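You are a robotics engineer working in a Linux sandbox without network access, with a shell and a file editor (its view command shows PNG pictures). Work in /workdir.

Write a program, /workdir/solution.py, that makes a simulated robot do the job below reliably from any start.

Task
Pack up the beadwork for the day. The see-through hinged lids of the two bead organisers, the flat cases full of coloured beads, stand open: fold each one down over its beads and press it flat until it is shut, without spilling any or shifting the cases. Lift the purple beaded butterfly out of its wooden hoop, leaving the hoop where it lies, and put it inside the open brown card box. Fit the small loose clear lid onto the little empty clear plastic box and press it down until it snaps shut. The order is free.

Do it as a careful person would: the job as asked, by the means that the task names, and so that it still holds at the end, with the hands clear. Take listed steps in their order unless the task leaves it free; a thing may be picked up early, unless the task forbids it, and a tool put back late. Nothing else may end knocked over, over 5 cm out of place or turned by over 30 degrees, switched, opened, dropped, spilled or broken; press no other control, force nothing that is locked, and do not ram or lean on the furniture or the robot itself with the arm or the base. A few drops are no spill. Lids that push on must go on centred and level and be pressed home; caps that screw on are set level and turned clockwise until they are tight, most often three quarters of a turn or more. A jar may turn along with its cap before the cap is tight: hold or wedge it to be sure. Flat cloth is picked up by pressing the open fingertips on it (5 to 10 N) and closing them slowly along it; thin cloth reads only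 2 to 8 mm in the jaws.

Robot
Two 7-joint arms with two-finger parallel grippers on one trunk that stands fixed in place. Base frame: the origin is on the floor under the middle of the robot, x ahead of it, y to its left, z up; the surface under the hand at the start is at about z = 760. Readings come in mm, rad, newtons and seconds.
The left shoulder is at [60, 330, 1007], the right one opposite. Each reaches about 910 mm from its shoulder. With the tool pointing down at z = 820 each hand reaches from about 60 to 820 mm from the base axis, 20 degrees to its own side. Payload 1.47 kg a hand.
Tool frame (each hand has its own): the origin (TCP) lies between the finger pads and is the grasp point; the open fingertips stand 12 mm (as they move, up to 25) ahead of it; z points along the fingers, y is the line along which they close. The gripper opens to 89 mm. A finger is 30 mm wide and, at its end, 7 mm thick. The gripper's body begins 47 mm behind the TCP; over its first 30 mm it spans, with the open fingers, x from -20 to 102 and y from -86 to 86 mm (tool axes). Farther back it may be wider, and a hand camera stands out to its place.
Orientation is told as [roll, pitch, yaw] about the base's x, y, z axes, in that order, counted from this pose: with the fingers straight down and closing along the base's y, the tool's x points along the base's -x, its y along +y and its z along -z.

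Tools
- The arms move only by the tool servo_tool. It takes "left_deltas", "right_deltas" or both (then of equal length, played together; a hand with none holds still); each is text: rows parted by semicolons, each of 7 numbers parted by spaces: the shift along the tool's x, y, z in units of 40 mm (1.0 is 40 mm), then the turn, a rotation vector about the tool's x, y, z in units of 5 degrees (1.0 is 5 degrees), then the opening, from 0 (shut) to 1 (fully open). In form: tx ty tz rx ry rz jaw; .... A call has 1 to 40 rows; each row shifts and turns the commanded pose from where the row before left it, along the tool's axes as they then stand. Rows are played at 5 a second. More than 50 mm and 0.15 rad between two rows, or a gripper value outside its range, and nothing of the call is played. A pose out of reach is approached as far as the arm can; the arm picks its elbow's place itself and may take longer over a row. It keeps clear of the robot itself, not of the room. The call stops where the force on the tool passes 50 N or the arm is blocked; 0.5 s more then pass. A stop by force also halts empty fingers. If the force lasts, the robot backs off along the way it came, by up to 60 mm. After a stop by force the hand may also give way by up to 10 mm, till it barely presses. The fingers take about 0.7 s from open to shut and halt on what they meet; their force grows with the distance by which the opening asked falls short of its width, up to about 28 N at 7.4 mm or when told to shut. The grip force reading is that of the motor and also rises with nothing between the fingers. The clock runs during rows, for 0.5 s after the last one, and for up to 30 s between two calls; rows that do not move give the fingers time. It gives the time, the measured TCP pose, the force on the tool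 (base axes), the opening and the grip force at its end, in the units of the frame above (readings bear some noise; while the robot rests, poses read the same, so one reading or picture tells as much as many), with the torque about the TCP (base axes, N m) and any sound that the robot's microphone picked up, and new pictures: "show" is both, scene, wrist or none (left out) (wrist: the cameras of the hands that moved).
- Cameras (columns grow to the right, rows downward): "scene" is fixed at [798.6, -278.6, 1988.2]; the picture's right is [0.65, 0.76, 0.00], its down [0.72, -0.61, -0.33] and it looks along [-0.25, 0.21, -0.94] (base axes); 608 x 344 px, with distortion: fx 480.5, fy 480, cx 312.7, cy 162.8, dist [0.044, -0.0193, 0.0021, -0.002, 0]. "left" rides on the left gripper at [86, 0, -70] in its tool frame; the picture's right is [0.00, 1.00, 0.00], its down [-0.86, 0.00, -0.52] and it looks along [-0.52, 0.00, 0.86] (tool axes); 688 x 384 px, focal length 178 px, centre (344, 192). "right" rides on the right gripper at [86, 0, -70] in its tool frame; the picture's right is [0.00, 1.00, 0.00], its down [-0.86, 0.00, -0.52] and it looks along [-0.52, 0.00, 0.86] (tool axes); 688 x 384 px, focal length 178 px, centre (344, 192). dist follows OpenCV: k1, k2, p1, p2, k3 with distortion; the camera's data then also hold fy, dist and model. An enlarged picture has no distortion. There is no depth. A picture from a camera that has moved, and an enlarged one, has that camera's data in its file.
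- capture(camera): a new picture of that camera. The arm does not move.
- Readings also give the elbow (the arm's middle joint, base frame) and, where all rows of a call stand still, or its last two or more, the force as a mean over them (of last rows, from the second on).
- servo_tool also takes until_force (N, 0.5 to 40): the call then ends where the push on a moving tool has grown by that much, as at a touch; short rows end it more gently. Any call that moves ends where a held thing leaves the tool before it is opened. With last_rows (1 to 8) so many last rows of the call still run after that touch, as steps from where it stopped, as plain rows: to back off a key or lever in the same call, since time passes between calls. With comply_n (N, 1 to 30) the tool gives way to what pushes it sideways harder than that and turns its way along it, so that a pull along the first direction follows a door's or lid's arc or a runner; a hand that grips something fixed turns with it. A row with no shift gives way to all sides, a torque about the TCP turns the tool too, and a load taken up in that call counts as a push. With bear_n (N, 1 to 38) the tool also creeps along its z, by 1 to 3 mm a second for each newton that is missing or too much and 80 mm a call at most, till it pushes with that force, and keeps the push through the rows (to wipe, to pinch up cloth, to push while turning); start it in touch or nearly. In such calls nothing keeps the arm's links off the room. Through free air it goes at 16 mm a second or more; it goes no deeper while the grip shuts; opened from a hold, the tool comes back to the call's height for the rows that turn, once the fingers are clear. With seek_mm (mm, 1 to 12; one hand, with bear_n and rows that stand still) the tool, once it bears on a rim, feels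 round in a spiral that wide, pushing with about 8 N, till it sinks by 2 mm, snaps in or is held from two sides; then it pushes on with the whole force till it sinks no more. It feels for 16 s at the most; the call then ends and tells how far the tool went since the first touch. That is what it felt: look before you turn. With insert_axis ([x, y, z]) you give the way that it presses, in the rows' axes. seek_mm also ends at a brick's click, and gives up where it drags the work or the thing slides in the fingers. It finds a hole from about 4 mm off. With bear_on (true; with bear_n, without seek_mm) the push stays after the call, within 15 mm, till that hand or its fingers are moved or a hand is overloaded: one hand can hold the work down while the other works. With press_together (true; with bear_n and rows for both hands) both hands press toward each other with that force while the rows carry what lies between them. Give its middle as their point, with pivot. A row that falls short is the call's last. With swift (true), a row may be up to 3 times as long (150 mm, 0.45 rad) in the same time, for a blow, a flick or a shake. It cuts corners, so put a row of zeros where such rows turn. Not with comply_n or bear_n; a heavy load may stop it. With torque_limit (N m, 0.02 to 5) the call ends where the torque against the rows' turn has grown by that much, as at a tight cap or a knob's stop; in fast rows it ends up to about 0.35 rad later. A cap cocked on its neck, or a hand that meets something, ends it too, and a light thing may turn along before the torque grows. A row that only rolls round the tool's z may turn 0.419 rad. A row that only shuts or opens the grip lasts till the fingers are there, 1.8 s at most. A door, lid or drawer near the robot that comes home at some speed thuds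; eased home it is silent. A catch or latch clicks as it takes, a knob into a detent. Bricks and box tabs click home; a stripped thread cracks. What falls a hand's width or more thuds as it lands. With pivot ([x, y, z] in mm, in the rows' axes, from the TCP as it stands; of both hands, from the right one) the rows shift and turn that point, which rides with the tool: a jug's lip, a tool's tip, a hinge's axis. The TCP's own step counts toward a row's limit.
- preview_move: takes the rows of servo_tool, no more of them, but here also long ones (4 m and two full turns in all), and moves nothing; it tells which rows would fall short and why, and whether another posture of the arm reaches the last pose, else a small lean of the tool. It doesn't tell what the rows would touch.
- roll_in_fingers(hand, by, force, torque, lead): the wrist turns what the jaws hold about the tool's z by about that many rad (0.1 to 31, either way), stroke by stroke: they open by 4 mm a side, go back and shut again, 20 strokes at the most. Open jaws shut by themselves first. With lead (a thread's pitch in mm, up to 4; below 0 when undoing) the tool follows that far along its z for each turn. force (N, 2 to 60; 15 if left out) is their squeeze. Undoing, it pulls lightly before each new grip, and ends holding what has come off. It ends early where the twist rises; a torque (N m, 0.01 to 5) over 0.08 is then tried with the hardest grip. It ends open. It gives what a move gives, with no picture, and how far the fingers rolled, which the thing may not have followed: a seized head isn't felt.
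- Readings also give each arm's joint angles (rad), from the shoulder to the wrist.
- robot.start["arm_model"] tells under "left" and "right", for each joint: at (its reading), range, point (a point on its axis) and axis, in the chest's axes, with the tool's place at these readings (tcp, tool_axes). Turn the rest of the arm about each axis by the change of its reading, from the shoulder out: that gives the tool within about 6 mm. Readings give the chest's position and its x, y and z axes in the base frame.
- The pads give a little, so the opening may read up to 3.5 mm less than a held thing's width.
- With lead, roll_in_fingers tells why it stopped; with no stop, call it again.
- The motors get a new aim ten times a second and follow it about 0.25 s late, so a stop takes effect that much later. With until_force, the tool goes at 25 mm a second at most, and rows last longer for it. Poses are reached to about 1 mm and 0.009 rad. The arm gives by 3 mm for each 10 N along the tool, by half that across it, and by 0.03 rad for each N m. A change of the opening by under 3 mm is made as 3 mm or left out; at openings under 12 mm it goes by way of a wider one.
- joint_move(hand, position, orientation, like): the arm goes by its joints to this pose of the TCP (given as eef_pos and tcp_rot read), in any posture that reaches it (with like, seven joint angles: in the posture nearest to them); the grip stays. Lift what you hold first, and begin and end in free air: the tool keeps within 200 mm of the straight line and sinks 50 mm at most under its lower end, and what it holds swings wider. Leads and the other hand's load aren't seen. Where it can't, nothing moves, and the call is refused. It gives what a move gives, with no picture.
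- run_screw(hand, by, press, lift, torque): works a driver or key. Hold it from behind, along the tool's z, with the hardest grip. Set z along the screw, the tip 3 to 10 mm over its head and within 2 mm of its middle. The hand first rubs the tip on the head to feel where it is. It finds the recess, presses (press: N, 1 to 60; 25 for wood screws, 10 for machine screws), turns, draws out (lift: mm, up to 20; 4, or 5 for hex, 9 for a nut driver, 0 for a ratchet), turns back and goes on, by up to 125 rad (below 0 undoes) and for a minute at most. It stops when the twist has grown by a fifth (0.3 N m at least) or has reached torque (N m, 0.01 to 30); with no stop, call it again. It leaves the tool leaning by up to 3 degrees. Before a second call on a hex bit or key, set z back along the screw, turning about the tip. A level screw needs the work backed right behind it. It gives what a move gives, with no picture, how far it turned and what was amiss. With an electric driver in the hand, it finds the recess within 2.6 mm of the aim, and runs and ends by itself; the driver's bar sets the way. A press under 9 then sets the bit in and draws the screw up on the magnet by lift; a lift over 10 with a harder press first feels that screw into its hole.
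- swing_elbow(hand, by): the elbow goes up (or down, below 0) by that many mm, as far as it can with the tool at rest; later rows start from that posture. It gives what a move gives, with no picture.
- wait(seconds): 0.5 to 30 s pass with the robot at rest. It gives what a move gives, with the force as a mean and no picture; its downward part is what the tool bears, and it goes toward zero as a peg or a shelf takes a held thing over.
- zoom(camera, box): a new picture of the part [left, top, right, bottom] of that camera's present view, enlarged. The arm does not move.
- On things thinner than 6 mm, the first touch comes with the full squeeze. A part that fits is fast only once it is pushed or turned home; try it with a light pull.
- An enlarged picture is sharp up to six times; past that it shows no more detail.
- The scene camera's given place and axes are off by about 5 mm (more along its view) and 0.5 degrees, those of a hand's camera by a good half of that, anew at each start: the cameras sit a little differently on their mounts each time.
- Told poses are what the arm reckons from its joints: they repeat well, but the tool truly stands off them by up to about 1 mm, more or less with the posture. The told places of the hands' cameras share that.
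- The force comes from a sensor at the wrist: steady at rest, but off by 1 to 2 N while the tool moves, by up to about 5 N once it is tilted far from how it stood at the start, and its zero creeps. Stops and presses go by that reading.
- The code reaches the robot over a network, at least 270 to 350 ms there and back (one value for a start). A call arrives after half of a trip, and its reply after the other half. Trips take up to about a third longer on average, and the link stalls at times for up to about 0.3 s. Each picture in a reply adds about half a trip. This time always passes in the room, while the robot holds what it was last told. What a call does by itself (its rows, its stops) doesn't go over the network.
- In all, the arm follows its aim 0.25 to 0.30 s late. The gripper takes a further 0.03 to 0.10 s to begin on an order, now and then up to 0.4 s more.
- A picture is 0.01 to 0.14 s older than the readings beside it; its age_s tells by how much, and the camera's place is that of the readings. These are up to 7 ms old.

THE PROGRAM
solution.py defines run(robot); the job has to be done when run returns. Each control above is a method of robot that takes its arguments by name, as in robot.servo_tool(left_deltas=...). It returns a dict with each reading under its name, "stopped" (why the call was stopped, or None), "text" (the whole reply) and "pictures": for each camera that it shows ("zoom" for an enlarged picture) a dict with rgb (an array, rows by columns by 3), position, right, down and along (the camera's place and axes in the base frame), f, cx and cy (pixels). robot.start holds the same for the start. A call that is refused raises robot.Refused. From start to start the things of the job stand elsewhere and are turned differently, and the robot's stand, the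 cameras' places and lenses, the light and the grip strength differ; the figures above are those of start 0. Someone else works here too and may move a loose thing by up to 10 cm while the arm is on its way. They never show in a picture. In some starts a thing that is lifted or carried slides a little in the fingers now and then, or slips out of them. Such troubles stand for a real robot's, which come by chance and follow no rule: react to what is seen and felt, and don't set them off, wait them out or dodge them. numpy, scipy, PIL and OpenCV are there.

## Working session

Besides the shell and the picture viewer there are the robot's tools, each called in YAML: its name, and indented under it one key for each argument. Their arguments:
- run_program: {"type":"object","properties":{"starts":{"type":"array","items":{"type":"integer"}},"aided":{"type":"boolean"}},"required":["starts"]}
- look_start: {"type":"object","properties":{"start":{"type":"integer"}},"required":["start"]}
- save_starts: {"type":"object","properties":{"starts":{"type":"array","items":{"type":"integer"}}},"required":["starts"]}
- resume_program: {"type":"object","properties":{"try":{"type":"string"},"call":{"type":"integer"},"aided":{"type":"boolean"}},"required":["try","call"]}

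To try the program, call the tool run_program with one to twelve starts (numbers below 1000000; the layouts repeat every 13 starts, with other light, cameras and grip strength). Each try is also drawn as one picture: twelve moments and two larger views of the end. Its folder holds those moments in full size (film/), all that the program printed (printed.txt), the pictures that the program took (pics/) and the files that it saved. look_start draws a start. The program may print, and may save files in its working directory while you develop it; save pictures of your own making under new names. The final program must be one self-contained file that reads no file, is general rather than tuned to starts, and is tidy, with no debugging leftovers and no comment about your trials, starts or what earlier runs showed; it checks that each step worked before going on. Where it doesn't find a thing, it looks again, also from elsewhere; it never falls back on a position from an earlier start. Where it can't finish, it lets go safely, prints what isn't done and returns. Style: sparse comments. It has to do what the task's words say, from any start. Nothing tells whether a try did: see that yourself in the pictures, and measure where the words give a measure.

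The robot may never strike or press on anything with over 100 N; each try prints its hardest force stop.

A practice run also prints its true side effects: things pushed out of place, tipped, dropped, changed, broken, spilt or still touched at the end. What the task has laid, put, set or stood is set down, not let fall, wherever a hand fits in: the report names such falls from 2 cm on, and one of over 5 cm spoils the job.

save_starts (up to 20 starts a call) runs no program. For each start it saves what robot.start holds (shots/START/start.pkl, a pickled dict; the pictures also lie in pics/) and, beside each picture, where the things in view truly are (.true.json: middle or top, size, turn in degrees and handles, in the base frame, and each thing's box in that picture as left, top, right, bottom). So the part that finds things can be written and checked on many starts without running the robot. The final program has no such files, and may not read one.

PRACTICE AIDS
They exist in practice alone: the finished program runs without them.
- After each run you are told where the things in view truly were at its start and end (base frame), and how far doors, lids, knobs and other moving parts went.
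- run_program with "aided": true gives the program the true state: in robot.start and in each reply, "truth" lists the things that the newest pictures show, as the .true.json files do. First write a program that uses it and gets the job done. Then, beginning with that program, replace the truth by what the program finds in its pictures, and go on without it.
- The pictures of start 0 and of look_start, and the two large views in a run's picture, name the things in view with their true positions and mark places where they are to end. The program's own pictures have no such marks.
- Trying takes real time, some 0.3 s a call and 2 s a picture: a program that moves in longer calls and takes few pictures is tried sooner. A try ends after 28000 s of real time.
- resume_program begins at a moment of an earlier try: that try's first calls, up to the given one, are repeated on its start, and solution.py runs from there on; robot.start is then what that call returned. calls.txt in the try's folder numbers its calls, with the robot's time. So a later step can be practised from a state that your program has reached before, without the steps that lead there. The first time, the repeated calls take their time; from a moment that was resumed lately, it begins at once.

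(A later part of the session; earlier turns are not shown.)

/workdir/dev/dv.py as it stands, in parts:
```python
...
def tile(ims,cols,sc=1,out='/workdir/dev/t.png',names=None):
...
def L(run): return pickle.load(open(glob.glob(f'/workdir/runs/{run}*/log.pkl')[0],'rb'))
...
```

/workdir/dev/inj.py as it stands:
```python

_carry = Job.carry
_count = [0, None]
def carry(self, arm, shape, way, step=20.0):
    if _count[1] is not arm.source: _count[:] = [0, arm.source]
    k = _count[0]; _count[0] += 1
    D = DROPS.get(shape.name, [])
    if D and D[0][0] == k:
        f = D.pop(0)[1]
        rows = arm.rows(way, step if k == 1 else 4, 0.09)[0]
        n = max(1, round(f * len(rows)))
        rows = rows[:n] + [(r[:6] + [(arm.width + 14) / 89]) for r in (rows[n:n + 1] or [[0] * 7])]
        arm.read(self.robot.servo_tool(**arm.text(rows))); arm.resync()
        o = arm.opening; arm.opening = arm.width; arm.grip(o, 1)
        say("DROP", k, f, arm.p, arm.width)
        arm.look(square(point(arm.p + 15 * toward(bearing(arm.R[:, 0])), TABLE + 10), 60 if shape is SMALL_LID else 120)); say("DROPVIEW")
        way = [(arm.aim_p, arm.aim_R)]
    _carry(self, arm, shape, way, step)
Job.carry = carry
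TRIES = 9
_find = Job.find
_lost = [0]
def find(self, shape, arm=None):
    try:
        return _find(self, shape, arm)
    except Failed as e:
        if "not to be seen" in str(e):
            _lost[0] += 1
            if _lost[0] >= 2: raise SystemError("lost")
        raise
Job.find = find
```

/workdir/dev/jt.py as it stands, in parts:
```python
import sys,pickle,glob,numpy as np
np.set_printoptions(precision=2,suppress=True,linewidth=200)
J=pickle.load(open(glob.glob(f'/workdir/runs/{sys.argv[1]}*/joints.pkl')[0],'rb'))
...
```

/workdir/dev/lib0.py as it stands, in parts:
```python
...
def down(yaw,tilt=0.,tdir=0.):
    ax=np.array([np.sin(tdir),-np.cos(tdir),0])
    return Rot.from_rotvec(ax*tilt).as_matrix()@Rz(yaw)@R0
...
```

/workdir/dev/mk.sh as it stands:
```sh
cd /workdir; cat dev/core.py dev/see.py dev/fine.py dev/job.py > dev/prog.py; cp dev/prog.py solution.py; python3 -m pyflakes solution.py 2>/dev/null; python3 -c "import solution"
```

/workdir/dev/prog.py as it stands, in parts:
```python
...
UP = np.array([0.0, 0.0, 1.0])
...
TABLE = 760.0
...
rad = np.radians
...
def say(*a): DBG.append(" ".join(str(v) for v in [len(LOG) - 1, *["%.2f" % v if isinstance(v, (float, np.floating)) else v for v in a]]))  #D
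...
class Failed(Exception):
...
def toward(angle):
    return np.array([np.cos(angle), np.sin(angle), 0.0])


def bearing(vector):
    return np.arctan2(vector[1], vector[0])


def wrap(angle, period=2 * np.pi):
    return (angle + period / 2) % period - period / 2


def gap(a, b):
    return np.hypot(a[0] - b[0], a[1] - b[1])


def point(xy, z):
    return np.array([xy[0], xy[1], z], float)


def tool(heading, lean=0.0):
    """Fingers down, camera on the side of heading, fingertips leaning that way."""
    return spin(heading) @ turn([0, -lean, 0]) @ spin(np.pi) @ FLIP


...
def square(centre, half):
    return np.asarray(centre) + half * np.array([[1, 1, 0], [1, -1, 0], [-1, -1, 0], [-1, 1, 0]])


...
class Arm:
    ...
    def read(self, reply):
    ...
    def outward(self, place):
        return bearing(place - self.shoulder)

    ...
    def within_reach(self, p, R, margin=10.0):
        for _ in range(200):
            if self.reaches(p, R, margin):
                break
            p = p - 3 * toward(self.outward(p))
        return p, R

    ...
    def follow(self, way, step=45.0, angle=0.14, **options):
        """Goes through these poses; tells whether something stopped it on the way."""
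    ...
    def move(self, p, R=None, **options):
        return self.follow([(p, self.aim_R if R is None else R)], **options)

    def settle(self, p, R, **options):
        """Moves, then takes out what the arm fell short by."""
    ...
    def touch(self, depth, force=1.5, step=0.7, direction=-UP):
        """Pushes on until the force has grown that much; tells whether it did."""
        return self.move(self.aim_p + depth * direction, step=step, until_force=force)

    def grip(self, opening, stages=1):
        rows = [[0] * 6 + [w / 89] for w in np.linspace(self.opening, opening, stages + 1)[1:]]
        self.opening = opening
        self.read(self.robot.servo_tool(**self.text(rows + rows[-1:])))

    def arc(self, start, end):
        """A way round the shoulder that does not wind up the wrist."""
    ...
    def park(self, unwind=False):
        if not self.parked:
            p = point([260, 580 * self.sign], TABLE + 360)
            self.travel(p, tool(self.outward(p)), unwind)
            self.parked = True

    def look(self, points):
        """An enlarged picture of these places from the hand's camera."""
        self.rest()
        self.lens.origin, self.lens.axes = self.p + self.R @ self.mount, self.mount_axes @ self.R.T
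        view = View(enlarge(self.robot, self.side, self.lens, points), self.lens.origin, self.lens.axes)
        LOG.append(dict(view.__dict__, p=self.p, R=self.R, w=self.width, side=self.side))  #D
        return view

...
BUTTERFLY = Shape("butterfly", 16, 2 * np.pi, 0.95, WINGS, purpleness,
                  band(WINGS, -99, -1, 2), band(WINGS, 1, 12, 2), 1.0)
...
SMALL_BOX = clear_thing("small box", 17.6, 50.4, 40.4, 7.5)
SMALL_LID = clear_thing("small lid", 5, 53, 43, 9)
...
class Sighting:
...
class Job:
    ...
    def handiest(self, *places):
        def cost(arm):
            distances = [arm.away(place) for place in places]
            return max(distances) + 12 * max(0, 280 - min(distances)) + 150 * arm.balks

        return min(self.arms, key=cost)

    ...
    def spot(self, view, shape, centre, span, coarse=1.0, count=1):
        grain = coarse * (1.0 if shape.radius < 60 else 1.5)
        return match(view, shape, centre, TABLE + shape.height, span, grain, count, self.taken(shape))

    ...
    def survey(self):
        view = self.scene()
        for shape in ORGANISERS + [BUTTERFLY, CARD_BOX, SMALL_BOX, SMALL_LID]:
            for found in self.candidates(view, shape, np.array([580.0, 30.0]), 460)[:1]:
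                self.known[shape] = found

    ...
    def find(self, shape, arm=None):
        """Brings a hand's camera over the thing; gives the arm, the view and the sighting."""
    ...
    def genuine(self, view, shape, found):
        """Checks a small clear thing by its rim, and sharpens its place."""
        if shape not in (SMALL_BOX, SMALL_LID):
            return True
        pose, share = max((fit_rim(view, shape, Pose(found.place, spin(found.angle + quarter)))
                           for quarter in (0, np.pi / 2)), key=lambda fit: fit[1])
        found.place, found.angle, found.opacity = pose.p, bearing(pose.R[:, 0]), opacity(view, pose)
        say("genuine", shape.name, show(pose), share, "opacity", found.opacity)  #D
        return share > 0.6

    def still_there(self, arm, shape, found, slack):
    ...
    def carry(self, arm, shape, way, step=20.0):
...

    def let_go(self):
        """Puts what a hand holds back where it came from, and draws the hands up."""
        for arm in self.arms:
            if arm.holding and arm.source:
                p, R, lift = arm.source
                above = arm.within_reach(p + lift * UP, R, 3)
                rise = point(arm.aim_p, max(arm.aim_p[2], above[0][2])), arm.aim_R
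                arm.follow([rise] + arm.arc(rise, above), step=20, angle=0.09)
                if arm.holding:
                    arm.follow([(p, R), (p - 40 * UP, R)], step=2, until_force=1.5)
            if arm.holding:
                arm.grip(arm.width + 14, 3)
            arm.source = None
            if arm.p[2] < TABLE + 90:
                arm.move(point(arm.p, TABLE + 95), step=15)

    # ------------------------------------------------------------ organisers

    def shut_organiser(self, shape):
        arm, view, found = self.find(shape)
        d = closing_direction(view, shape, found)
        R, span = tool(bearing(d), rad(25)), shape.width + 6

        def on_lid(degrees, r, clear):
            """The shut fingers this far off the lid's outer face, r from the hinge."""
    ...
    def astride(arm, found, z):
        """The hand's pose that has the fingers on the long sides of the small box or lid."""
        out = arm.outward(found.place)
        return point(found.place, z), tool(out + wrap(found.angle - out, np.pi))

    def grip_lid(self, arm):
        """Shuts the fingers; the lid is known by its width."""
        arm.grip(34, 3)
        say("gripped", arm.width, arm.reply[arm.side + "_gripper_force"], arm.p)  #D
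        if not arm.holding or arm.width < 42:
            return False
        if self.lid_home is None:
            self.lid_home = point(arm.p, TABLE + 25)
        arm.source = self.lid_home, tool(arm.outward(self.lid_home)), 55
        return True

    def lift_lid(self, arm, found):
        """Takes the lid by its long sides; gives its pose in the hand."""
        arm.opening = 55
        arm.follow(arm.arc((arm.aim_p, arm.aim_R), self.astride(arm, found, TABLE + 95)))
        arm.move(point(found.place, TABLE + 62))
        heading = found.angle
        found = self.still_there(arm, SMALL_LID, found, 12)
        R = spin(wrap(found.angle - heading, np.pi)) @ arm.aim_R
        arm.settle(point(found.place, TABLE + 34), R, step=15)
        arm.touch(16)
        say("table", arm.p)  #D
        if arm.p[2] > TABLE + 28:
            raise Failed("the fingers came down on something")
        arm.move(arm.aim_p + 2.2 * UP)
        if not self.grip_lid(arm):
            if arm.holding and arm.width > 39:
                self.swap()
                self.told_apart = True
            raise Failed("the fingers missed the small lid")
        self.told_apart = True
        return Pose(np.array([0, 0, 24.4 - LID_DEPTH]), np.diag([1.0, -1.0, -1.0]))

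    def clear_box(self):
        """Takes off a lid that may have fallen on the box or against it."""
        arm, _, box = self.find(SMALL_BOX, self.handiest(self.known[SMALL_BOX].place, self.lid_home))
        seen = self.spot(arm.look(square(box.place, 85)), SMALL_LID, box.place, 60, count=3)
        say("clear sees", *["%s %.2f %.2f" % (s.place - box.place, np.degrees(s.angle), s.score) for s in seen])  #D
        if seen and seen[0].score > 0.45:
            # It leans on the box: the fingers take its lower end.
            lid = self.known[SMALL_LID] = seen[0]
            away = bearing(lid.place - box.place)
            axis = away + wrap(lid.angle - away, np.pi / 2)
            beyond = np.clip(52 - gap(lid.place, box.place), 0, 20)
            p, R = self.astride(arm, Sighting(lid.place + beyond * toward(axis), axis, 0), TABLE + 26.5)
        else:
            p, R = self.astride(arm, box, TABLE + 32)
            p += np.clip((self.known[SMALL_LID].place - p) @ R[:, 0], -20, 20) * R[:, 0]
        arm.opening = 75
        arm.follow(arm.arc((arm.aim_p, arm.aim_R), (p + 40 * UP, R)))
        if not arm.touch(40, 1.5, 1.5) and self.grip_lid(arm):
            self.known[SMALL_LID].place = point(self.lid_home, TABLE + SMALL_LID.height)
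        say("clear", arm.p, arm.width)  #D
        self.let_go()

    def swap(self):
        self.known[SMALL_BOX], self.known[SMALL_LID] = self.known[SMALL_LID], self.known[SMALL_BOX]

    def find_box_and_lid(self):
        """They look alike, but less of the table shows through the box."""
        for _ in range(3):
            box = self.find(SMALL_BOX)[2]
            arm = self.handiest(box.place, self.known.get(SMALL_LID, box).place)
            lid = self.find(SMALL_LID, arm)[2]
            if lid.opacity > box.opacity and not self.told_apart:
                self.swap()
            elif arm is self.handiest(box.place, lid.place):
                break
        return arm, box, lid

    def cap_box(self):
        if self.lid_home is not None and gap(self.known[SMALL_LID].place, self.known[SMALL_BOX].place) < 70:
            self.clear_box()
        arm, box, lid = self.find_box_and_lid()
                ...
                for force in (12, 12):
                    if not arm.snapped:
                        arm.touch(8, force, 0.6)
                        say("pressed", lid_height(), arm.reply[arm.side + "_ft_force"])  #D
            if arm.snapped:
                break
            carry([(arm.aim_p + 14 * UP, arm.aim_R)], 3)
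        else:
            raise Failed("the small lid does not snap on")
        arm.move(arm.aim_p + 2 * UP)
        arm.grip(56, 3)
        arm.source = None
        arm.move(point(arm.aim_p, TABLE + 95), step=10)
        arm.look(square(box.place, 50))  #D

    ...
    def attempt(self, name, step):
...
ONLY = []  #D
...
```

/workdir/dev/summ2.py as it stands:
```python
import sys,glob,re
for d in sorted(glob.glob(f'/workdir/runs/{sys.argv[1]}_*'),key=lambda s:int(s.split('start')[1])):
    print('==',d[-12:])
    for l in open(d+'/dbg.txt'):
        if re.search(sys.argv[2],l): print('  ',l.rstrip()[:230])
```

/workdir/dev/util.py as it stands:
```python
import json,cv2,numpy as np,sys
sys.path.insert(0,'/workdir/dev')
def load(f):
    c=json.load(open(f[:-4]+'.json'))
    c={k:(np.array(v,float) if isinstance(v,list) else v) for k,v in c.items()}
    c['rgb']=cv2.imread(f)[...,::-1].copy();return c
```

```bash
cd /workdir && python3 - <<'EOF'
s=open('dev/job.py').read()
old=s[s.index("    def clear_box(self):"):s.index("    def swap(self):")]
new='''    def clear_box(self):
        """Takes off a lid that may have fallen on the box or against it."""
        arm, _, box = self.find(SMALL_BOX, self.handiest(self.known[SMALL_BOX].place, self.lid_home))
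        seen = self.spot(arm.look(square(box.place, 85)), SMALL_LID, box.place, 60, count=3)
        say("clear sees", *["%s %.2f %.2f" % (s.place - box.place, np.degrees(s.angle), s.score) for s in seen])  #D
        if seen and seen[0].score > 0.45:
            # It leans on the box: the fingers take its lower end.
            lid = self.known[SMALL_LID] = seen[0]
            away = bearing(lid.place - box.place)
            axis = away + wrap(lid.angle - away, np.pi / 2)
            beyond = np.clip(48 - gap(lid.place, box.place), 0, 15)
            p, R = self.astride(arm, Sighting(lid.place + beyond * toward(axis), axis, 0), TABLE + 26.5)
        else:
            lid = box
            p, R = self.astride(arm, box, TABLE + 32)
            p += np.clip((self.known[SMALL_LID].place - p) @ R[:, 0], -15, 15) * R[:, 0]
        arm.opening = 75
        arm.follow(arm.arc((arm.aim_p, arm.aim_R), (p + 40 * UP, R)))
        if not arm.touch(40, 1.5, 1.5) and self.grip_lid(arm, lid):
            self.put_back(arm, SMALL_LID)
        say("clear", arm.p, arm.width)  #D
        self.let_go()

    def turn_lid_over(self):
        """Stands it on its end, draws its top over and lets it lie down."""
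        arm, _, lid = self.find(SMALL_LID)
        heading = bearing(self.astride(arm, lid, 0)[1][:, 0])

        def by_corners(height, lean):
            R = tool(heading, rad(lean))
            return point(lid.place + 12 * toward(heading), TABLE + height) - R @ [15, 0, 24.2], R

        arm.opening = 55
        arm.follow(arm.arc((arm.aim_p, arm.aim_R), by_corners(60, -25)))
        arm.settle(*by_corners(12, -25), step=15)
        arm.touch(18)
        arm.move(arm.aim_p + 1.5 * UP)
        arm.grip(34, 3)
        say("corners", arm.p, arm.width, arm.reply[arm.side + "_gripper_force"])  #D
        self.carry(arm, SMALL_LID, [by_corners(15, -25), by_corners(46, 20), by_corners(48, 55)], 10)
        arm.look(square(by_corners(30, 55)[0], 60))  #D
        arm.touch(22, 3)
        say("stood", arm.p + arm.R @ [15, 0, 24.2], arm.reply[arm.side + "_ft_force"])  #D
        arm.move(arm.aim_p - 24 * toward(heading) - 6 * UP, step=2)
        say("drawn", arm.p + arm.R @ [15, 0, 24.2], arm.reply[arm.side + "_ft_force"], arm.width)  #D
        arm.look(square(by_corners(30, 55)[0], 60))  #D
        self.let_go()
        lid.place -= 20 * toward(heading)

'''
s=s.replace(old,new)
old=s[s.index("    def let_go(self):"):s.index("    # ------------------------------------------------------------ organisers")]
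new='''    def put_back(self, arm, shape):
        """Sets what the hand holds down where it came from."""
        (p, R, lift), arm.source = arm.source, None
        above = arm.within_reach(p + lift * UP, R, 3)
        rise = point(arm.aim_p, max(arm.aim_p[2], above[0][2])), arm.aim_R
        self.carry(arm, shape, [rise] + arm.arc(rise, above))
        arm.follow([(p, R), (p - 40 * UP, R)], step=2, until_force=1.5)
        self.known[shape].place = point(p, TABLE + shape.height)

    def let_go(self):
        """Frees the hands and draws them up."""
        for arm in self.arms:
            if arm.holding and arm.source:
                with suppress(Failed):
                    self.put_back(arm, BUTTERFLY if arm.width < 20 else SMALL_LID)
            if arm.holding:
                arm.grip(arm.width + 14, 3)
            arm.source = None
            if arm.p[2] < TABLE + 90:
                arm.move(point(arm.p, TABLE + 95), step=15)

'''
s=s.replace(old,new)
old=s[s.index("    def grip_lid(self, arm):"):s.index("    def lift_lid(self, arm, found):")]
new='''    def grip_lid(self, arm, lid):
        """Shuts the fingers; the lid is known by its width."""
        arm.grip(34, 3)
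        say("gripped", arm.width, arm.reply[arm.side + "_gripper_force"], arm.p)  #D
        if not arm.holding or arm.width < 42:
            return False
        if self.lid_home is None:
            self.lid_home = point(arm.p, TABLE + 25)
        R = tool(arm.outward(self.lid_home))
        arm.source = self.lid_home - (lid.place - arm.p) @ arm.R[:, 0] * R[:, 0], R, 45
        return True

'''
s=s.replace(old,new)
s=s.replace("if not self.grip_lid(arm):","if not self.grip_lid(arm, found):")
s=s.replace('''        else:
            raise Failed("the small lid does not snap on")''','''        else:
            # A fall may have left it upside down.
            self.let_go()
            self.turn_lid_over()
            raise Failed("the small lid does not snap on")''')
s=s.replace("        return share > 0.6\n","        return share > (0.4 if found.score > 1.05 else 0.6)\n")
open('dev/job.py','w').write(s)
EOF
sh dev/mk.sh
cat dev/prog.py > solution.py && cat >> solution.py <<'EOF'
def do(self):
    for arm in self.arms: arm.park(unwind=True)
    self.survey()
    self.find_box_and_lid()
    for k in range(3):
        self.turn_lid_over()
        say("TURNED")
    self.attempt("cap", self.cap_box)
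Job.do = do
TRIES=4
EOF
python3 -c "import solution"
```

```text
(no output)
```

run_program:
  starts: [111,5]

```text
start 111: the program ran to its end; ended at 482 s after 258 calls; force stops 0; side effects: none; picture: runs/036_start111/film.png
truly, at the start (base frame, mm): cut bead organiser lid middle [659.0, -63.0, 831.0], turned to 91.0 degrees (shut 0.0, open 180.0); seed bead organiser lid middle [626.0, 239.0, 846.0], turned to 91.0 degrees (shut 0.0, open 180.0); beaded felt butterfly middle [778.0, 65.0, 777.0], turned -90.0 degrees; brown gift box top [315.0, 328.0, 761.0], turned -166.0 degrees; small findings box middle [345.0, -226.0, 769.0], turned -172.0 degrees; spray bottle trigger middle [348.0, -697.0, 935.0], turned to -0.0 degrees (shut 0.0, open 20.0); spray bottle middle [385.0, -697.0, 870.0], turned 0.0 degrees; iron heat dial middle [665.0, -620.0, 844.0], turned to 0.0 degrees (shut 0.0, open 270.0); hand vacuum power button middle [694.0, -782.0, 912.0], slid to -0.0 (shut 0.0, open 2.0); brown gift box middle [315.0, 328.0, 777.0], turned -166.0 degrees; brown gift box lid middle [370.0, -580.0, 767.0], turned -90.0 degrees; iron middle [650.0, -620.0, 841.0], turned 0.0 degrees; hand vacuum middle [614.0, -782.0, 836.0], turned 0.0 degrees; rubber stamp middle [255.0, -690.0, 799.0], turned -10.0 degrees; silicone iron rest middle [650.0, -620.0, 762.0], turned -90.0 degrees; ink pad lid middle [323.0, -782.0, 762.0], turned to 180.0 degrees (shut 0.0, open 180.0)
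truly, at the end (base frame, mm): cut bead organiser lid middle [659.0, -63.0, 831.0], turned to 91.0 degrees (shut 0.0, open 180.0); seed bead organiser lid middle [626.0, 239.0, 846.0], turned to 91.0 degrees (shut 0.0, open 180.0); beaded felt butterfly middle [778.0, 65.0, 777.0], turned -90.0 degrees; brown gift box top [315.0, 328.0, 761.0], turned -166.0 degrees; small findings box middle [334.0, -235.0, 769.0], turned -172.0 degrees; small findings box lid middle [334.0, -235.0, 777.0], turned -172.0 degrees; tailor's chalk middle [562.0, -244.0, 763.0], turned -55.0 degrees; brown gift box lid middle [370.0, -580.0, 767.0], turned -90.0 degrees; order card middle [245.0, -575.0, 760.0], turned -93.0 degrees; wool pressing mat middle [710.0, -400.0, 766.0], turned -90.0 degrees; linen square middle [715.0, -404.0, 773.0], its own corners [[609.0, -304.0, 773.0], [611.0, -498.0, 773.0], [808.0, -498.0, 776.0], [806.0, -303.0, 773.0]], 100% lying open; coral floss skein middle [495.0, 562.0, 767.0], turned -92.0 degrees; cut bead organiser middle [698.0, -22.0, 775.0], turned 137.0 degrees; lilac floss skein middle [306.0, 824.0, 768.0], turned -101.0 degrees; brown gift box middle [315.0, 328.0, 777.0], turned -166.0 degrees; teal floss skein middle [519.0, 560.0, 767.0], turned -89.0 degrees
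truly, parts that move: cut bead organiser lid turns from 0 (shut) to 180 (open) degrees: 91 at the start, 91 to 91 on the way, 91 at the end; seed bead organiser lid turns from 0 (shut) to 180 (open) degrees: 91 at the start, 91 to 91 on the way, 91 at the end; spray bottle trigger turns from 0 (shut) to 20 (open) degrees: -0 at the start, -0 to -0 on the way, -0 at the end; iron heat dial turns from 0 (shut) to 270 (open) degrees: 0 at the start, 0 to 0 on the way, 0 at the end; hand vacuum power button slides from 0 (shut) to 2 (open) mm: -0 at the start, -0 to -0 on the way, -0 at the end; ink pad lid turns from 0 (shut) to 180 (open) degrees: 180 at the start, 180 to 180 on the way, 180 at the end
Trying to cap: the small lid does not snap on.

start 5: the program ran to its end; ended at 531 s after 280 calls; force stops 0; side effects: none; picture: runs/036_start5/film.png
truly, at the start (base frame, mm): cut bead organiser lid middle [659.0, -113.0, 831.0], turned to 91.0 degrees (shut 0.0, open 180.0); seed bead organiser lid middle [626.0, 189.0, 846.0], turned to 91.0 degrees (shut 0.0, open 180.0); beaded felt butterfly middle [778.0, 15.0, 777.0], turned -90.0 degrees; brown gift box top [288.0, -65.0, 761.0], turned 66.0 degrees; small findings box middle [378.0, 173.0, 769.0], turned 138.0 degrees; spray bottle trigger middle [348.0, -747.0, 935.0], turned to -0.0 degrees (shut 0.0, open 20.0); spray bottle middle [385.0, -747.0, 870.0], turned 0.0 degrees; brown gift box lid middle [370.0, -630.0, 767.0], turned -90.0 degrees; iron heat dial middle [665.0, -670.0, 844.0], turned to 0.0 degrees (shut 0.0, open 270.0); rubber stamp middle [255.0, -740.0, 799.0], turned -10.0 degrees; iron middle [650.0, -670.0, 841.0], turned 0.0 degrees; ink pad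 lid middle [323.0, -832.0, 762.0], turned to 180.0 degrees (shut 0.0, open 180.0); order card middle [245.0, -625.0, 760.0], turned -93.0 degrees; silicone iron rest middle [650.0, -670.0, 762.0], turned -90.0 degrees; hand vacuum middle [614.0, -832.0, 836.0], turned 0.0 degrees; ink pad middle [249.0, -832.0, 766.0], turned -90.0 degrees
truly, at the end (base frame, mm): cut bead organiser lid middle [659.0, -113.0, 831.0], turned to 91.0 degrees (shut 0.0, open 180.0); seed bead organiser lid middle [626.0, 189.0, 846.0], turned to 91.0 degrees (shut 0.0, open 180.0); beaded felt butterfly middle [778.0, 15.0, 777.0], turned -90.0 degrees; brown gift box top [288.0, -65.0, 761.0], turned 66.0 degrees; small findings box middle [381.0, 176.0, 769.0], turned 138.0 degrees; small findings box lid middle [381.0, 176.0, 777.0], turned -42.0 degrees; brown gift box middle [288.0, -65.0, 777.0], turned 66.0 degrees; seed bead organiser middle [679.0, 140.0, 775.0], turned 47.0 degrees; black felt sheet middle [674.0, 52.0, 764.0], turned -90.0 degrees; grid mat middle [708.0, 50.0, 761.0], turned -90.0 degrees; coral floss skein middle [495.0, 512.0, 767.0], turned -92.0 degrees; teal floss skein middle [519.0, 510.0, 767.0], turned -89.0 degrees; yellow floss skein middle [543.0, 508.0, 767.0], turned -90.0 degrees; floss tray middle [545.0, 510.0, 771.0], turned -90.0 degrees; lilac floss skein middle [306.0, 774.0, 768.0], turned -101.0 degrees; cut bead organiser middle [698.0, -72.0, 775.0], turned 137.0 degrees
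truly, parts that move: cut bead organiser lid turns from 0 (shut) to 180 (open) degrees: 91 at the start, 91 to 91 on the way, 91 at the end; seed bead organiser lid turns from 0 (shut) to 180 (open) degrees: 91 at the start, 91 to 91 on the way, 91 at the end; spray bottle trigger turns from 0 (shut) to 20 (open) degrees: -0 at the start, -0 to -0 on the way, -0 at the end; iron heat dial turns from 0 (shut) to 270 (open) degrees: 0 at the start, 0 to 0 on the way, 0 at the end; ink pad lid turns from 0 (shut) to 180 (open) degrees: 180 at the start, 180 to 180 on the way, 180 at the end; light box power button slides from 0 (shut) to 2 (open) mm: -0 at the start, -0 to -0 on the way, -0 at the end; bead spinner power button slides from 0 (shut) to 2 (open) mm: -0 at the start, -0 to -0 on the way, -0 at the end
Trying to cap: the small lid does not snap on.
```

```bash
cd /workdir && python3 dev/summ2.py 036 'corners|stood|drawn|TURNED|genuine small lid|hook|FAILED|STOP|heard|pressed' | cut -c1-140; cd dev; python3 - <<'EOF'
from dv import *
a=L('036_start111');b=L('036_start5')
tile([a[i]['rgb'] for i in (4,5,6,7)]+[b[i]['rgb'] for i in (5,6,7,8)],4,.7)
EOF
```

```text
== s/036_start5
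   3 genuine small lid [ 430.7 -160.1  765.    -0.    -0.    89.9] 0.99 opacity 0.51
   4 genuine small lid [ 430.6 -160.1  765.    -0.    -0.    90. ] 0.97 opacity 0.48
   4 corners [ 430.6 -151.   788.3] 43.10 26.80
   5 stood [ 430.5 -148.2  798.4] [1.2, 0.8, -1.1]
   5 drawn [ 430.8 -170.7  796.5] [0.5, 0.9, 11.0] 43.10
   6 TURNED
   7 genuine small lid [ 430.7 -195.2  765.    -0.    -0.    90.3] 0.99 opacity 0.36
   7 corners [ 430.8 -186.7  788.2] 43.10 27.40
   8 stood [ 430.5 -183.5  797.8] [1.3, 0.8, -1.0]
   8 drawn [ 430.4 -207.8  794.9] [0.0, 1.7, 5.3] 43.10
   9 TURNED
   10 genuine small lid [ 431.3 -227.6  765.    -0.    -0.    90.5] 0.99 opacity 0.44
   10 corners [ 431.2 -218.4  788.2] 43.10 23.90
   11 stood [ 430.9 -215.7  799. ] [1.5, 0.5, -0.7]
   11 drawn [ 431.4 -240.   796.8] [1.0, 1.1, 7.0] 43.10
   12 TURNED
   14 genuine small lid [ 432.5 -262.9  765.    -0.    -0.    91.2] 1.00 opacity 0.43
   15 genuine small lid [ 432.8 -263.1  765.     0.     0.    91.1] 1.00 opacity 0.50
   17 hook 4.65 seated 2.89 [382.7 172.4 804.9] [0.1, 0.0, 0.5]
   17 pressed 2.19 [-0.1, 0.4, 11.6]
   17 pressed 2.49 [0.1, -0.4, 2.4]
   19 hook 4.08 seated 2.79 [380.3 172.2 804.8] [0.3, 0.1, 0.8]
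   19 pressed 2.79 [-0.2, 0.5, 1.6]
   19 pressed 2.58 [0.4, -0.3, 1.5]
   21 hook 4.86 seated 2.59 [381.6 170.3 804.6] [0.0, 0.2, 0.7]
   21 pressed 1.99 [-1.0, -0.5, 11.2]
   21 pressed 2.39 [0.4, -0.7, 2.7]
   23 hook 4.24 seated 2.71 [378.4 170.3 804.7] [-0.1, -0.1, 0.7]
   23 pressed 2.20 [-1.0, 0.1, 11.4]
   23 pressed 2.51 [-0.3, -0.7, 2.0]
   24 genuine small lid [ 434.2 -262.4  765.     0.    -0.    10.3] 1.00 opacity 0.46
   24 corners [ 444.  -261.6  788. ] 43.10 27.40
   25 stood [ 445.1 -260.8  799. ] [1.4, 1.2, 0.3]
   25 drawn [ 422.5 -264.8  797.3] [2.2, 1.4, 7.9] 43.10
   26 FAILED the small lid does not snap on
   28 genuine small lid [ 400.8 -268.7  765.     0.    -0.    10.2] 0.99 opacity 0.45
   29 genuine small lid [ 400.8 -268.7  765.    -0.    -0.    10.3] 0.97 opacity 0.45
   31 hook -0.61 seated -3.20 [381.1 176.3 798.8] [0.3, -0.5, 0.6]
   31 heard snap
   31 pressed -4.20 [0.3, -0.2, 0.9]
== 036_start111
   2 genuine small lid [ 429.8 -110.   765.    -0.    -0.    90. ] 0.99 opacity 0.50
   3 genuine small lid [ 429.9 -109.9  765.    -0.    -0.    90.1] 0.97 opacity 0.48
   3 corners [ 429.8 -100.6  787.7] 43.10 27.00
   4 stood [429.8 -98.2 799. ] [0.2, -1.2, -2.5]
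   4 drawn [ 429.9 -120.   797.8] [-1.3, -0.9, 9.9] 43.10
   5 TURNED
   6 genuine small lid [ 430.1 -147.7  765.    -0.    -0.    91. ] 1.00 opacity 0.45
   6 corners [ 430.4 -138.6  787.8] 43.10 26.90
   7 stood [ 430.3 -136.2  798.2] [0.2, -1.0, -2.5]
   7 drawn [ 431.  -159.2  795.5] [-1.4, -1.0, 5.0] 43.10
   8 TURNED
   9 genuine small lid [ 431.3 -178.6  765.    -0.    -0.    91.6] 1.00 opacity 0.38
   9 corners [ 431.3 -169.5  787.7] 43.10 27.50
   10 stood [ 431.2 -166.7  798.3] [0.4, -1.2, -3.1]
   10 drawn [ 431.3 -189.3  795.8] [-1.3, -0.9, 6.6] 43.10
   11 TURNED
   13 genuine small lid [ 432.6 -212.9  765.    -0.     0.    92.3] 1.00 opacity 0.43
   14 genuine small lid [ 432.8 -212.7  765.    -0.     0.    92.3] 1.00 opacity 0.47
   16 hook 4.63 seated 3.08 [ 340.3 -228.4  805.1] [0.3, -0.2, -0.1]
   16 pressed 2.60 [0.6, 0.0, 1.1]
   16 pressed 2.50 [0.5, 0.0, 1.7]
   18 hook 4.36 seated 2.89 [ 337.6 -229.7  804.9] [0.1, -0.1, 0.0]
   18 pressed 2.70 [0.2, -0.3, 1.4]
   18 pressed 2.60 [0.5, -0.6, 1.9]
   20 hook 4.69 seated 2.97 [ 334.6 -233.3  805. ] [0.7, -0.5, 0.5]
   20 pressed 2.49 [0.9, -0.1, 2.3]
   20 pressed 2.49 [0.4, 0.4, 1.3]
   22 hook 3.88 seated 2.68 [ 334.8 -231.3  804.7] [0.7, 0.0, -0.1]
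   22 pressed 2.47 [-0.1, -0.5, 1.1]
   22 pressed 2.59 [0.8, 0.6, 1.6]
   23 genuine small lid [ 432.9 -211.9  765.     0.    -0.    17.3] 1.00 opacity 0.44
   23 corners [ 441.6 -209.8  787.8] 43.10 26.70
   24 stood [ 444.2 -208.5  798. ] [1.4, 0.6, 0.6]
   24 drawn [ 422.6 -214.7  796.2] [1.7, 0.8, 9.9] 43.10
   25 STOP right None [ 397.  -222.6  848.1] ['right hand out of reach, approached as far as the arm can: row 5 (row 5: joint 4 at its end (
   25 FAILED the small lid does not snap on
   27 genuine small lid [ 400.8 -221.2  765.    -0.    -0.    17.7] 0.92 opacity 0.43
   28 genuine small lid [ 401.3 -221.   765.     0.    -0.    17.5] 0.95 opacity 0.41
   30 hook -0.83 seated -3.22 [ 335.1 -234.8  798.8] [0.7, 0.1, 0.7]
   30 heard snap
   30 pressed -4.32 [0.7, 0.1, 0.7]
```

View /workdir/dev/t.png

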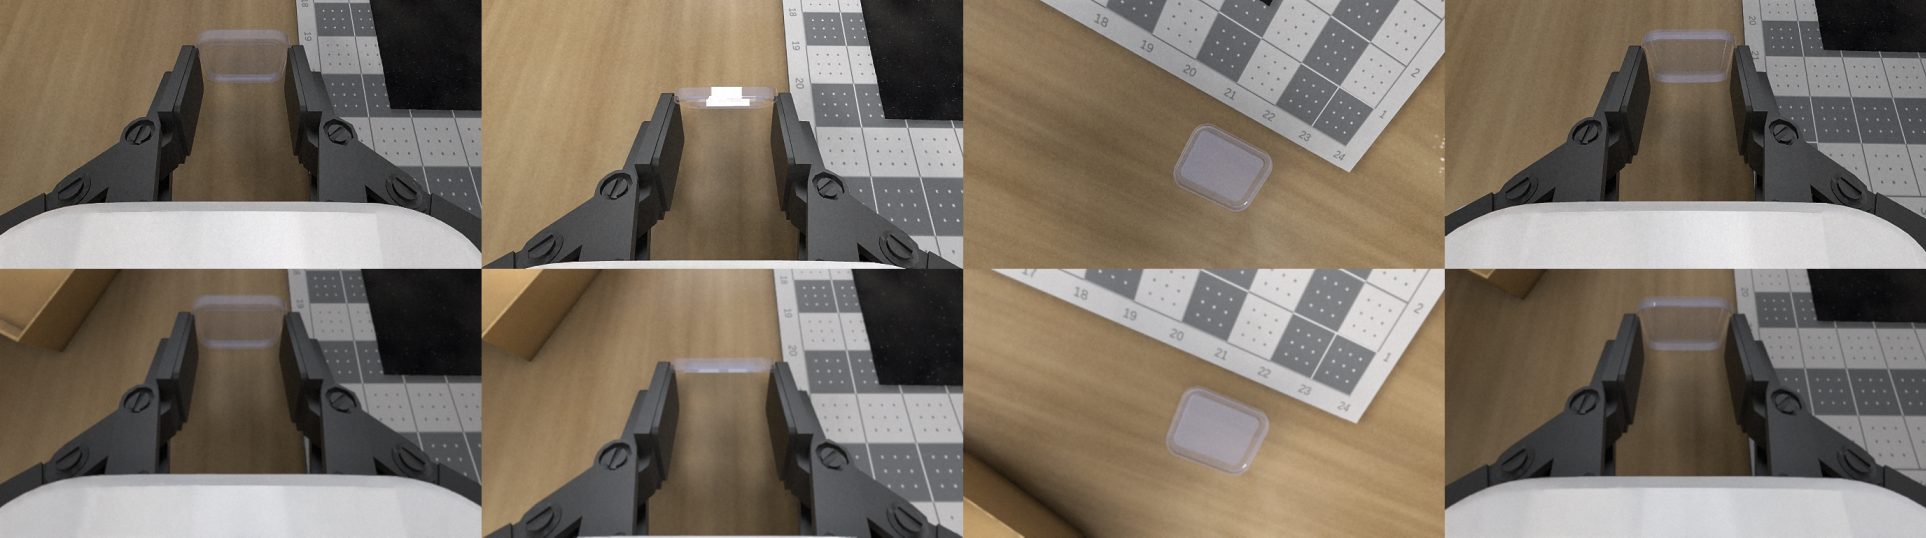

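```bash
cd /workdir && python3 - <<'EOF'
s=open('dev/job.py').read()
s=s.replace('''        arm.grip(34, 3)
        say("corners"''','''        arm.grip(34, 3)
        arm.source = arm.p, arm.R, 15
        say("corners"''')
s=s.replace('''        arm.look(square(by_corners(30, 55)[0], 60))  #D
        self.let_go()
        lid.place -= 20 * toward(heading)
''','''        arm.source = None
        self.let_go()
        lid.place -= 35 * toward(heading)
''')
s=s.replace('''        arm.look(square(by_corners(30, 55)[0], 60))  #D
''','')
open('dev/job.py','w').write(s)
s=open('dev/inj.py').read()
s=s.replace("    if _count[1] is not arm.source:","    if arm.source is None or sys._getframe(1).f_code.co_name not in ('cap_box','box_butterfly'): return _carry(self, arm, shape, way, step)\n    if _count[1] is not arm.source:")
s="import sys\n"+s
open('dev/inj.py','w').write(s)
EOF
sh dev/mk.sh
cat dev/prog.py dev/inj.py > solution.py && cat >> solution.py <<'EOF'
ONLY[:]=['small lid']
DROPS={'small lid':[(2,0.15),(2,0.08),(2,0.22),(1,0.93),(2,0.15),(2,0.5),(1,0.8)]}
TRIES=14
EOF
python3 -c "import solution"
```

```text
(no output)
```

run_program:
  starts: [110,111,112]

```text
start 110: the program ran to its end; ended at 1263 s after 617 calls; force stops 0; side effects: none; picture: runs/037_start110/film.png
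truly, at the start (base frame, mm): cut bead organiser lid middle [659.0, -113.0, 831.0], turned to 91.0 degrees (shut 0.0, open 180.0); seed bead organiser lid middle [626.0, 189.0, 846.0], turned to 91.0 degrees (shut 0.0, open 180.0); beaded felt butterfly middle [778.0, 15.0, 777.0], turned -90.0 degrees; brown gift box top [344.0, 301.0, 761.0], turned 30.0 degrees; small findings box middle [343.0, 26.0, 769.0], turned 66.0 degrees; small findings box lid middle [430.0, -160.0, 763.0], turned -90.0 degrees; tailor's chalk middle [562.0, -294.0, 763.0], turned -55.0 degrees; brown gift box middle [344.0, 301.0, 777.0], turned 30.0 degrees; cut bead organiser middle [698.0, -72.0, 775.0], turned 137.0 degrees
truly, at the end (base frame, mm): cut bead organiser lid middle [659.0, -113.0, 831.0], turned to 91.0 degrees (shut 0.0, open 180.0); seed bead organiser lid middle [626.0, 189.0, 846.0], turned to 91.0 degrees (shut 0.0, open 180.0); beaded felt butterfly middle [778.0, 15.0, 777.0], turned -90.0 degrees; brown gift box top [344.0, 301.0, 761.0], turned 30.0 degrees; small findings box middle [334.0, 31.0, 769.0], turned 67.0 degrees; spray bottle middle [385.0, -747.0, 870.0], turned 0.0 degrees; order card middle [245.0, -625.0, 760.0], turned -93.0 degrees; brown gift box lid middle [370.0, -630.0, 767.0], turned -90.0 degrees; rubber stamp middle [255.0, -740.0, 799.0], turned -10.0 degrees; lilac floss skein middle [306.0, 774.0, 768.0], turned -101.0 degrees; coral floss skein middle [495.0, 512.0, 767.0], turned -92.0 degrees; ink pad middle [249.0, -832.0, 766.0], turned -90.0 degrees; ink pad lid middle [323.0, -832.0, 762.0], turned to 180.0 degrees (shut 0.0, open 180.0); teal floss skein middle [519.0, 510.0, 767.0], turned -89.0 degrees
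truly, parts that move: cut bead organiser lid turns from 0 (shut) to 180 (open) degrees: 91 at the start, 91 to 91 on the way, 91 at the end; seed bead organiser lid turns from 0 (shut) to 180 (open) degrees: 91 at the start, 91 to 91 on the way, 91 at the end; ink pad lid turns from 0 (shut) to 180 (open) degrees: 180 at the start, 180 to 180 on the way, 180 at the end; light box power button slides from 0 (shut) to 2 (open) mm: -0 at the start, -0 to -0 on the way, -0 at the end; iron heat dial turns from 0 (shut) to 270 (open) degrees: 0 at the start, 0 to 0 on the way, 0 at the end; bead spinner power button slides from 0 (shut) to 2 (open) mm: -0 at the start, -0 to -0 on the way, -0 at the end; embroidery hoop thumbscrew turns from 0 (shut) to 1440 (open) degrees: -0 at the start, -0 to -0 on the way, -0 at the end
Trying to snap the small lid on: the small lid slipped out.
Trying to snap the small lid on: the small lid slipped out.
Trying to snap the small lid on: the small lid slipped out.
Trying to snap the small lid on: the small lid slipped out.
Trying to snap the small lid on: the small lid slipped out.
Trying to snap the small lid on: the small lid is not to be seen.
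Trying to snap the small lid on: the fingers missed the small lid.
Trying to snap the small lid on: the fingers missed the small lid.
Trying to snap the small lid on: the fingers missed the small lid.
Trying to snap the small lid on: the fingers missed the small lid.
Trying to snap the small lid on: the fingers missed the small lid.
Trying to snap the small lid on: the small lid slipped out.
Trying to snap the small lid on: the small lid slipped out.
All done.

start 111: the program ran to its end; ended at 954 s after 520 calls; force stops 0; side effects: none; picture: runs/037_start111/film.png
truly, at the start (base frame, mm): cut bead organiser lid middle [659.0, -63.0, 831.0], turned to 91.0 degrees (shut 0.0, open 180.0); seed bead organiser lid middle [626.0, 239.0, 846.0], turned to 91.0 degrees (shut 0.0, open 180.0); beaded felt butterfly middle [778.0, 65.0, 777.0], turned -90.0 degrees; brown gift box top [315.0, 328.0, 761.0], turned -166.0 degrees; small findings box middle [345.0, -226.0, 769.0], turned -172.0 degrees; spray bottle trigger middle [348.0, -697.0, 935.0], turned to -0.0 degrees (shut 0.0, open 20.0); spray bottle middle [385.0, -697.0, 870.0], turned 0.0 degrees; iron heat dial middle [665.0, -620.0, 844.0], turned to 0.0 degrees (shut 0.0, open 270.0); hand vacuum power button middle [694.0, -782.0, 912.0], slid to -0.0 (shut 0.0, open 2.0); brown gift box middle [315.0, 328.0, 777.0], turned -166.0 degrees; brown gift box lid middle [370.0, -580.0, 767.0], turned -90.0 degrees; iron middle [650.0, -620.0, 841.0], turned 0.0 degrees; hand vacuum middle [614.0, -782.0, 836.0], turned 0.0 degrees; rubber stamp middle [255.0, -690.0, 799.0], turned -10.0 degrees; silicone iron rest middle [650.0, -620.0, 762.0], turned -90.0 degrees; ink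 pad lid middle [323.0, -782.0, 762.0], turned to 180.0 degrees (shut 0.0, open 180.0)
truly, at the end (base frame, mm): cut bead organiser lid middle [659.0, -63.0, 831.0], turned to 91.0 degrees (shut 0.0, open 180.0); seed bead organiser lid middle [626.0, 239.0, 846.0], turned to 91.0 degrees (shut 0.0, open 180.0); beaded felt butterfly middle [778.0, 65.0, 777.0], turned -90.0 degrees; brown gift box top [315.0, 328.0, 761.0], turned -166.0 degrees; small findings box middle [345.0, -230.0, 769.0], turned -169.0 degrees; spray bottle trigger middle [348.0, -697.0, 935.0], turned to -0.0 degrees (shut 0.0, open 20.0); spray bottle middle [385.0, -697.0, 870.0], turned 0.0 degrees; rubber stamp middle [255.0, -690.0, 799.0], turned -10.0 degrees; order card middle [245.0, -575.0, 760.0], turned -93.0 degrees; brown gift box lid middle [370.0, -580.0, 767.0], turned -90.0 degrees; ink pad middle [249.0, -782.0, 766.0], turned -90.0 degrees; ink pad lid middle [323.0, -782.0, 762.0], turned to 180.0 degrees (shut 0.0, open 180.0); coral floss skein middle [495.0, 562.0, 767.0], turned -92.0 degrees; lilac floss skein middle [306.0, 824.0, 768.0], turned -101.0 degrees; brown gift box middle [315.0, 328.0, 777.0], turned -166.0 degrees; teal floss skein middle [519.0, 560.0, 767.0], turned -89.0 degrees
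truly, parts that move: cut bead organiser lid turns from 0 (shut) to 180 (open) degrees: 91 at the start, 91 to 91 on the way, 91 at the end; seed bead organiser lid turns from 0 (shut) to 180 (open) degrees: 91 at the start, 91 to 91 on the way, 91 at the end; spray bottle trigger turns from 0 (shut) to 20 (open) degrees: -0 at the start, -0 to -0 on the way, -0 at the end; iron heat dial turns from 0 (shut) to 270 (open) degrees: 0 at the start, 0 to 0 on the way, 0 at the end; hand vacuum power button slides from 0 (shut) to 2 (open) mm: -0 at the start, -0 to -0 on the way, -0 at the end; ink pad lid turns from 0 (shut) to 180 (open) degrees: 180 at the start, 180 to 180 on the way, 180 at the end
Trying to snap the small lid on: the small lid slipped out.
Trying to snap the small lid on: the fingers missed the small lid.
Trying to snap the small lid on: the small lid slipped out.
Trying to snap the small lid on: the small lid slipped out.
Trying to snap the small lid on: the small lid slipped out.
Trying to snap the small lid on: the small lid slipped out.
Trying to snap the small lid on: the small lid slipped out.
Trying to snap the small lid on: the small lid slipped out.
Trying to snap the small lid on: the small lid slipped out.
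Trying to snap the small lid on: the small lid slipped out.
Trying to snap the small lid on: the small lid slipped out.
Trying to snap the small lid on: the fingers missed the small lid.
Trying to snap the small lid on: the fingers missed the small lid.
All done.

start 112: the program ran to its end; ended at 769 s after 427 calls; force stops 0; side effects: none; picture: runs/037_start112/film.png
truly, at the start (base frame, mm): cut bead organiser lid middle [659.0, -63.0, 831.0], turned to 91.0 degrees (shut 0.0, open 180.0); seed bead organiser lid middle [626.0, 239.0, 846.0], turned to 91.0 degrees (shut 0.0, open 180.0); beaded felt butterfly middle [778.0, 65.0, 777.0], turned -90.0 degrees; brown gift box top [363.0, 282.0, 761.0], turned -126.0 degrees; small findings box middle [246.0, -23.0, 769.0], turned 45.0 degrees; spray bottle trigger middle [348.0, -697.0, 935.0], turned to -0.0 degrees (shut 0.0, open 20.0); spray bottle middle [385.0, -697.0, 870.0], turned 0.0 degrees; brown gift box lid middle [370.0, -580.0, 767.0], turned -90.0 degrees; brown gift box middle [363.0, 282.0, 777.0], turned -126.0 degrees; rubber stamp middle [255.0, -690.0, 799.0], turned -10.0 degrees; order card middle [245.0, -575.0, 760.0], turned -93.0 degrees; iron heat dial middle [665.0, -620.0, 844.0], turned to 0.0 degrees (shut 0.0, open 270.0); ink pad lid middle [323.0, -782.0, 762.0], turned to 180.0 degrees (shut 0.0, open 180.0); ink pad middle [249.0, -782.0, 766.0], turned -90.0 degrees; iron middle [650.0, -620.0, 841.0], turned 0.0 degrees; seed bead organiser middle [679.0, 190.0, 775.0], turned 47.0 degrees
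truly, at the end (base frame, mm): cut bead organiser lid middle [659.0, -63.0, 831.0], turned to 91.0 degrees (shut 0.0, open 180.0); seed bead organiser lid middle [626.0, 239.0, 846.0], turned to 91.0 degrees (shut 0.0, open 180.0); beaded felt butterfly middle [778.0, 65.0, 777.0], turned -90.0 degrees; brown gift box top [363.0, 282.0, 761.0], turned -126.0 degrees; small findings box middle [250.0, -29.0, 769.0], turned 46.0 degrees; spray bottle trigger middle [348.0, -697.0, 935.0], turned to -0.0 degrees (shut 0.0, open 20.0); spray bottle middle [385.0, -697.0, 870.0], turned 0.0 degrees; rubber stamp middle [255.0, -690.0, 799.0], turned -10.0 degrees; order card middle [245.0, -575.0, 760.0], turned -93.0 degrees; brown gift box lid middle [370.0, -580.0, 767.0], turned -90.0 degrees; ink pad middle [249.0, -782.0, 766.0], turned -90.0 degrees; ink pad lid middle [323.0, -782.0, 762.0], turned to 180.0 degrees (shut 0.0, open 180.0); coral floss skein middle [495.0, 562.0, 767.0], turned -92.0 degrees; lilac floss skein middle [306.0, 824.0, 768.0], turned -101.0 degrees; teal floss skein middle [519.0, 560.0, 767.0], turned -89.0 degrees
truly, parts that move: cut bead organiser lid turns from 0 (shut) to 180 (open) degrees: 91 at the start, 91 to 91 on the way, 91 at the end; seed bead organiser lid turns from 0 (shut) to 180 (open) degrees: 91 at the start, 91 to 91 on the way, 91 at the end; spray bottle trigger turns from 0 (shut) to 20 (open) degrees: -0 at the start, -0 to -0 on the way, -0 at the end; iron heat dial turns from 0 (shut) to 270 (open) degrees: 0 at the start, 0 to 0 on the way, 0 at the end; ink pad lid turns from 0 (shut) to 180 (open) degrees: 180 at the start, 180 to 180 on the way, 180 at the end; bead spinner power button slides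 from 0 (shut) to 2 (open) mm: -0 at the start, -0 to -0 on the way, -0 at the end
Trying to snap the small lid on: the small lid slipped out.
Trying to snap the small lid on: the small lid slipped out.
Trying to snap the small lid on: the small lid slipped out.
Trying to snap the small lid on: the small lid slipped out.
Trying to snap the small lid on: the small lid slipped out.
Trying to snap the small lid on: the small lid slipped out.
Trying to snap the small lid on: the fingers missed the small lid.
Trying to snap the small lid on: the small lid slipped out.
Trying to snap the small lid on: the fingers missed the small lid.
Trying to snap the small lid on: the fingers missed the small lid.
All done.
```

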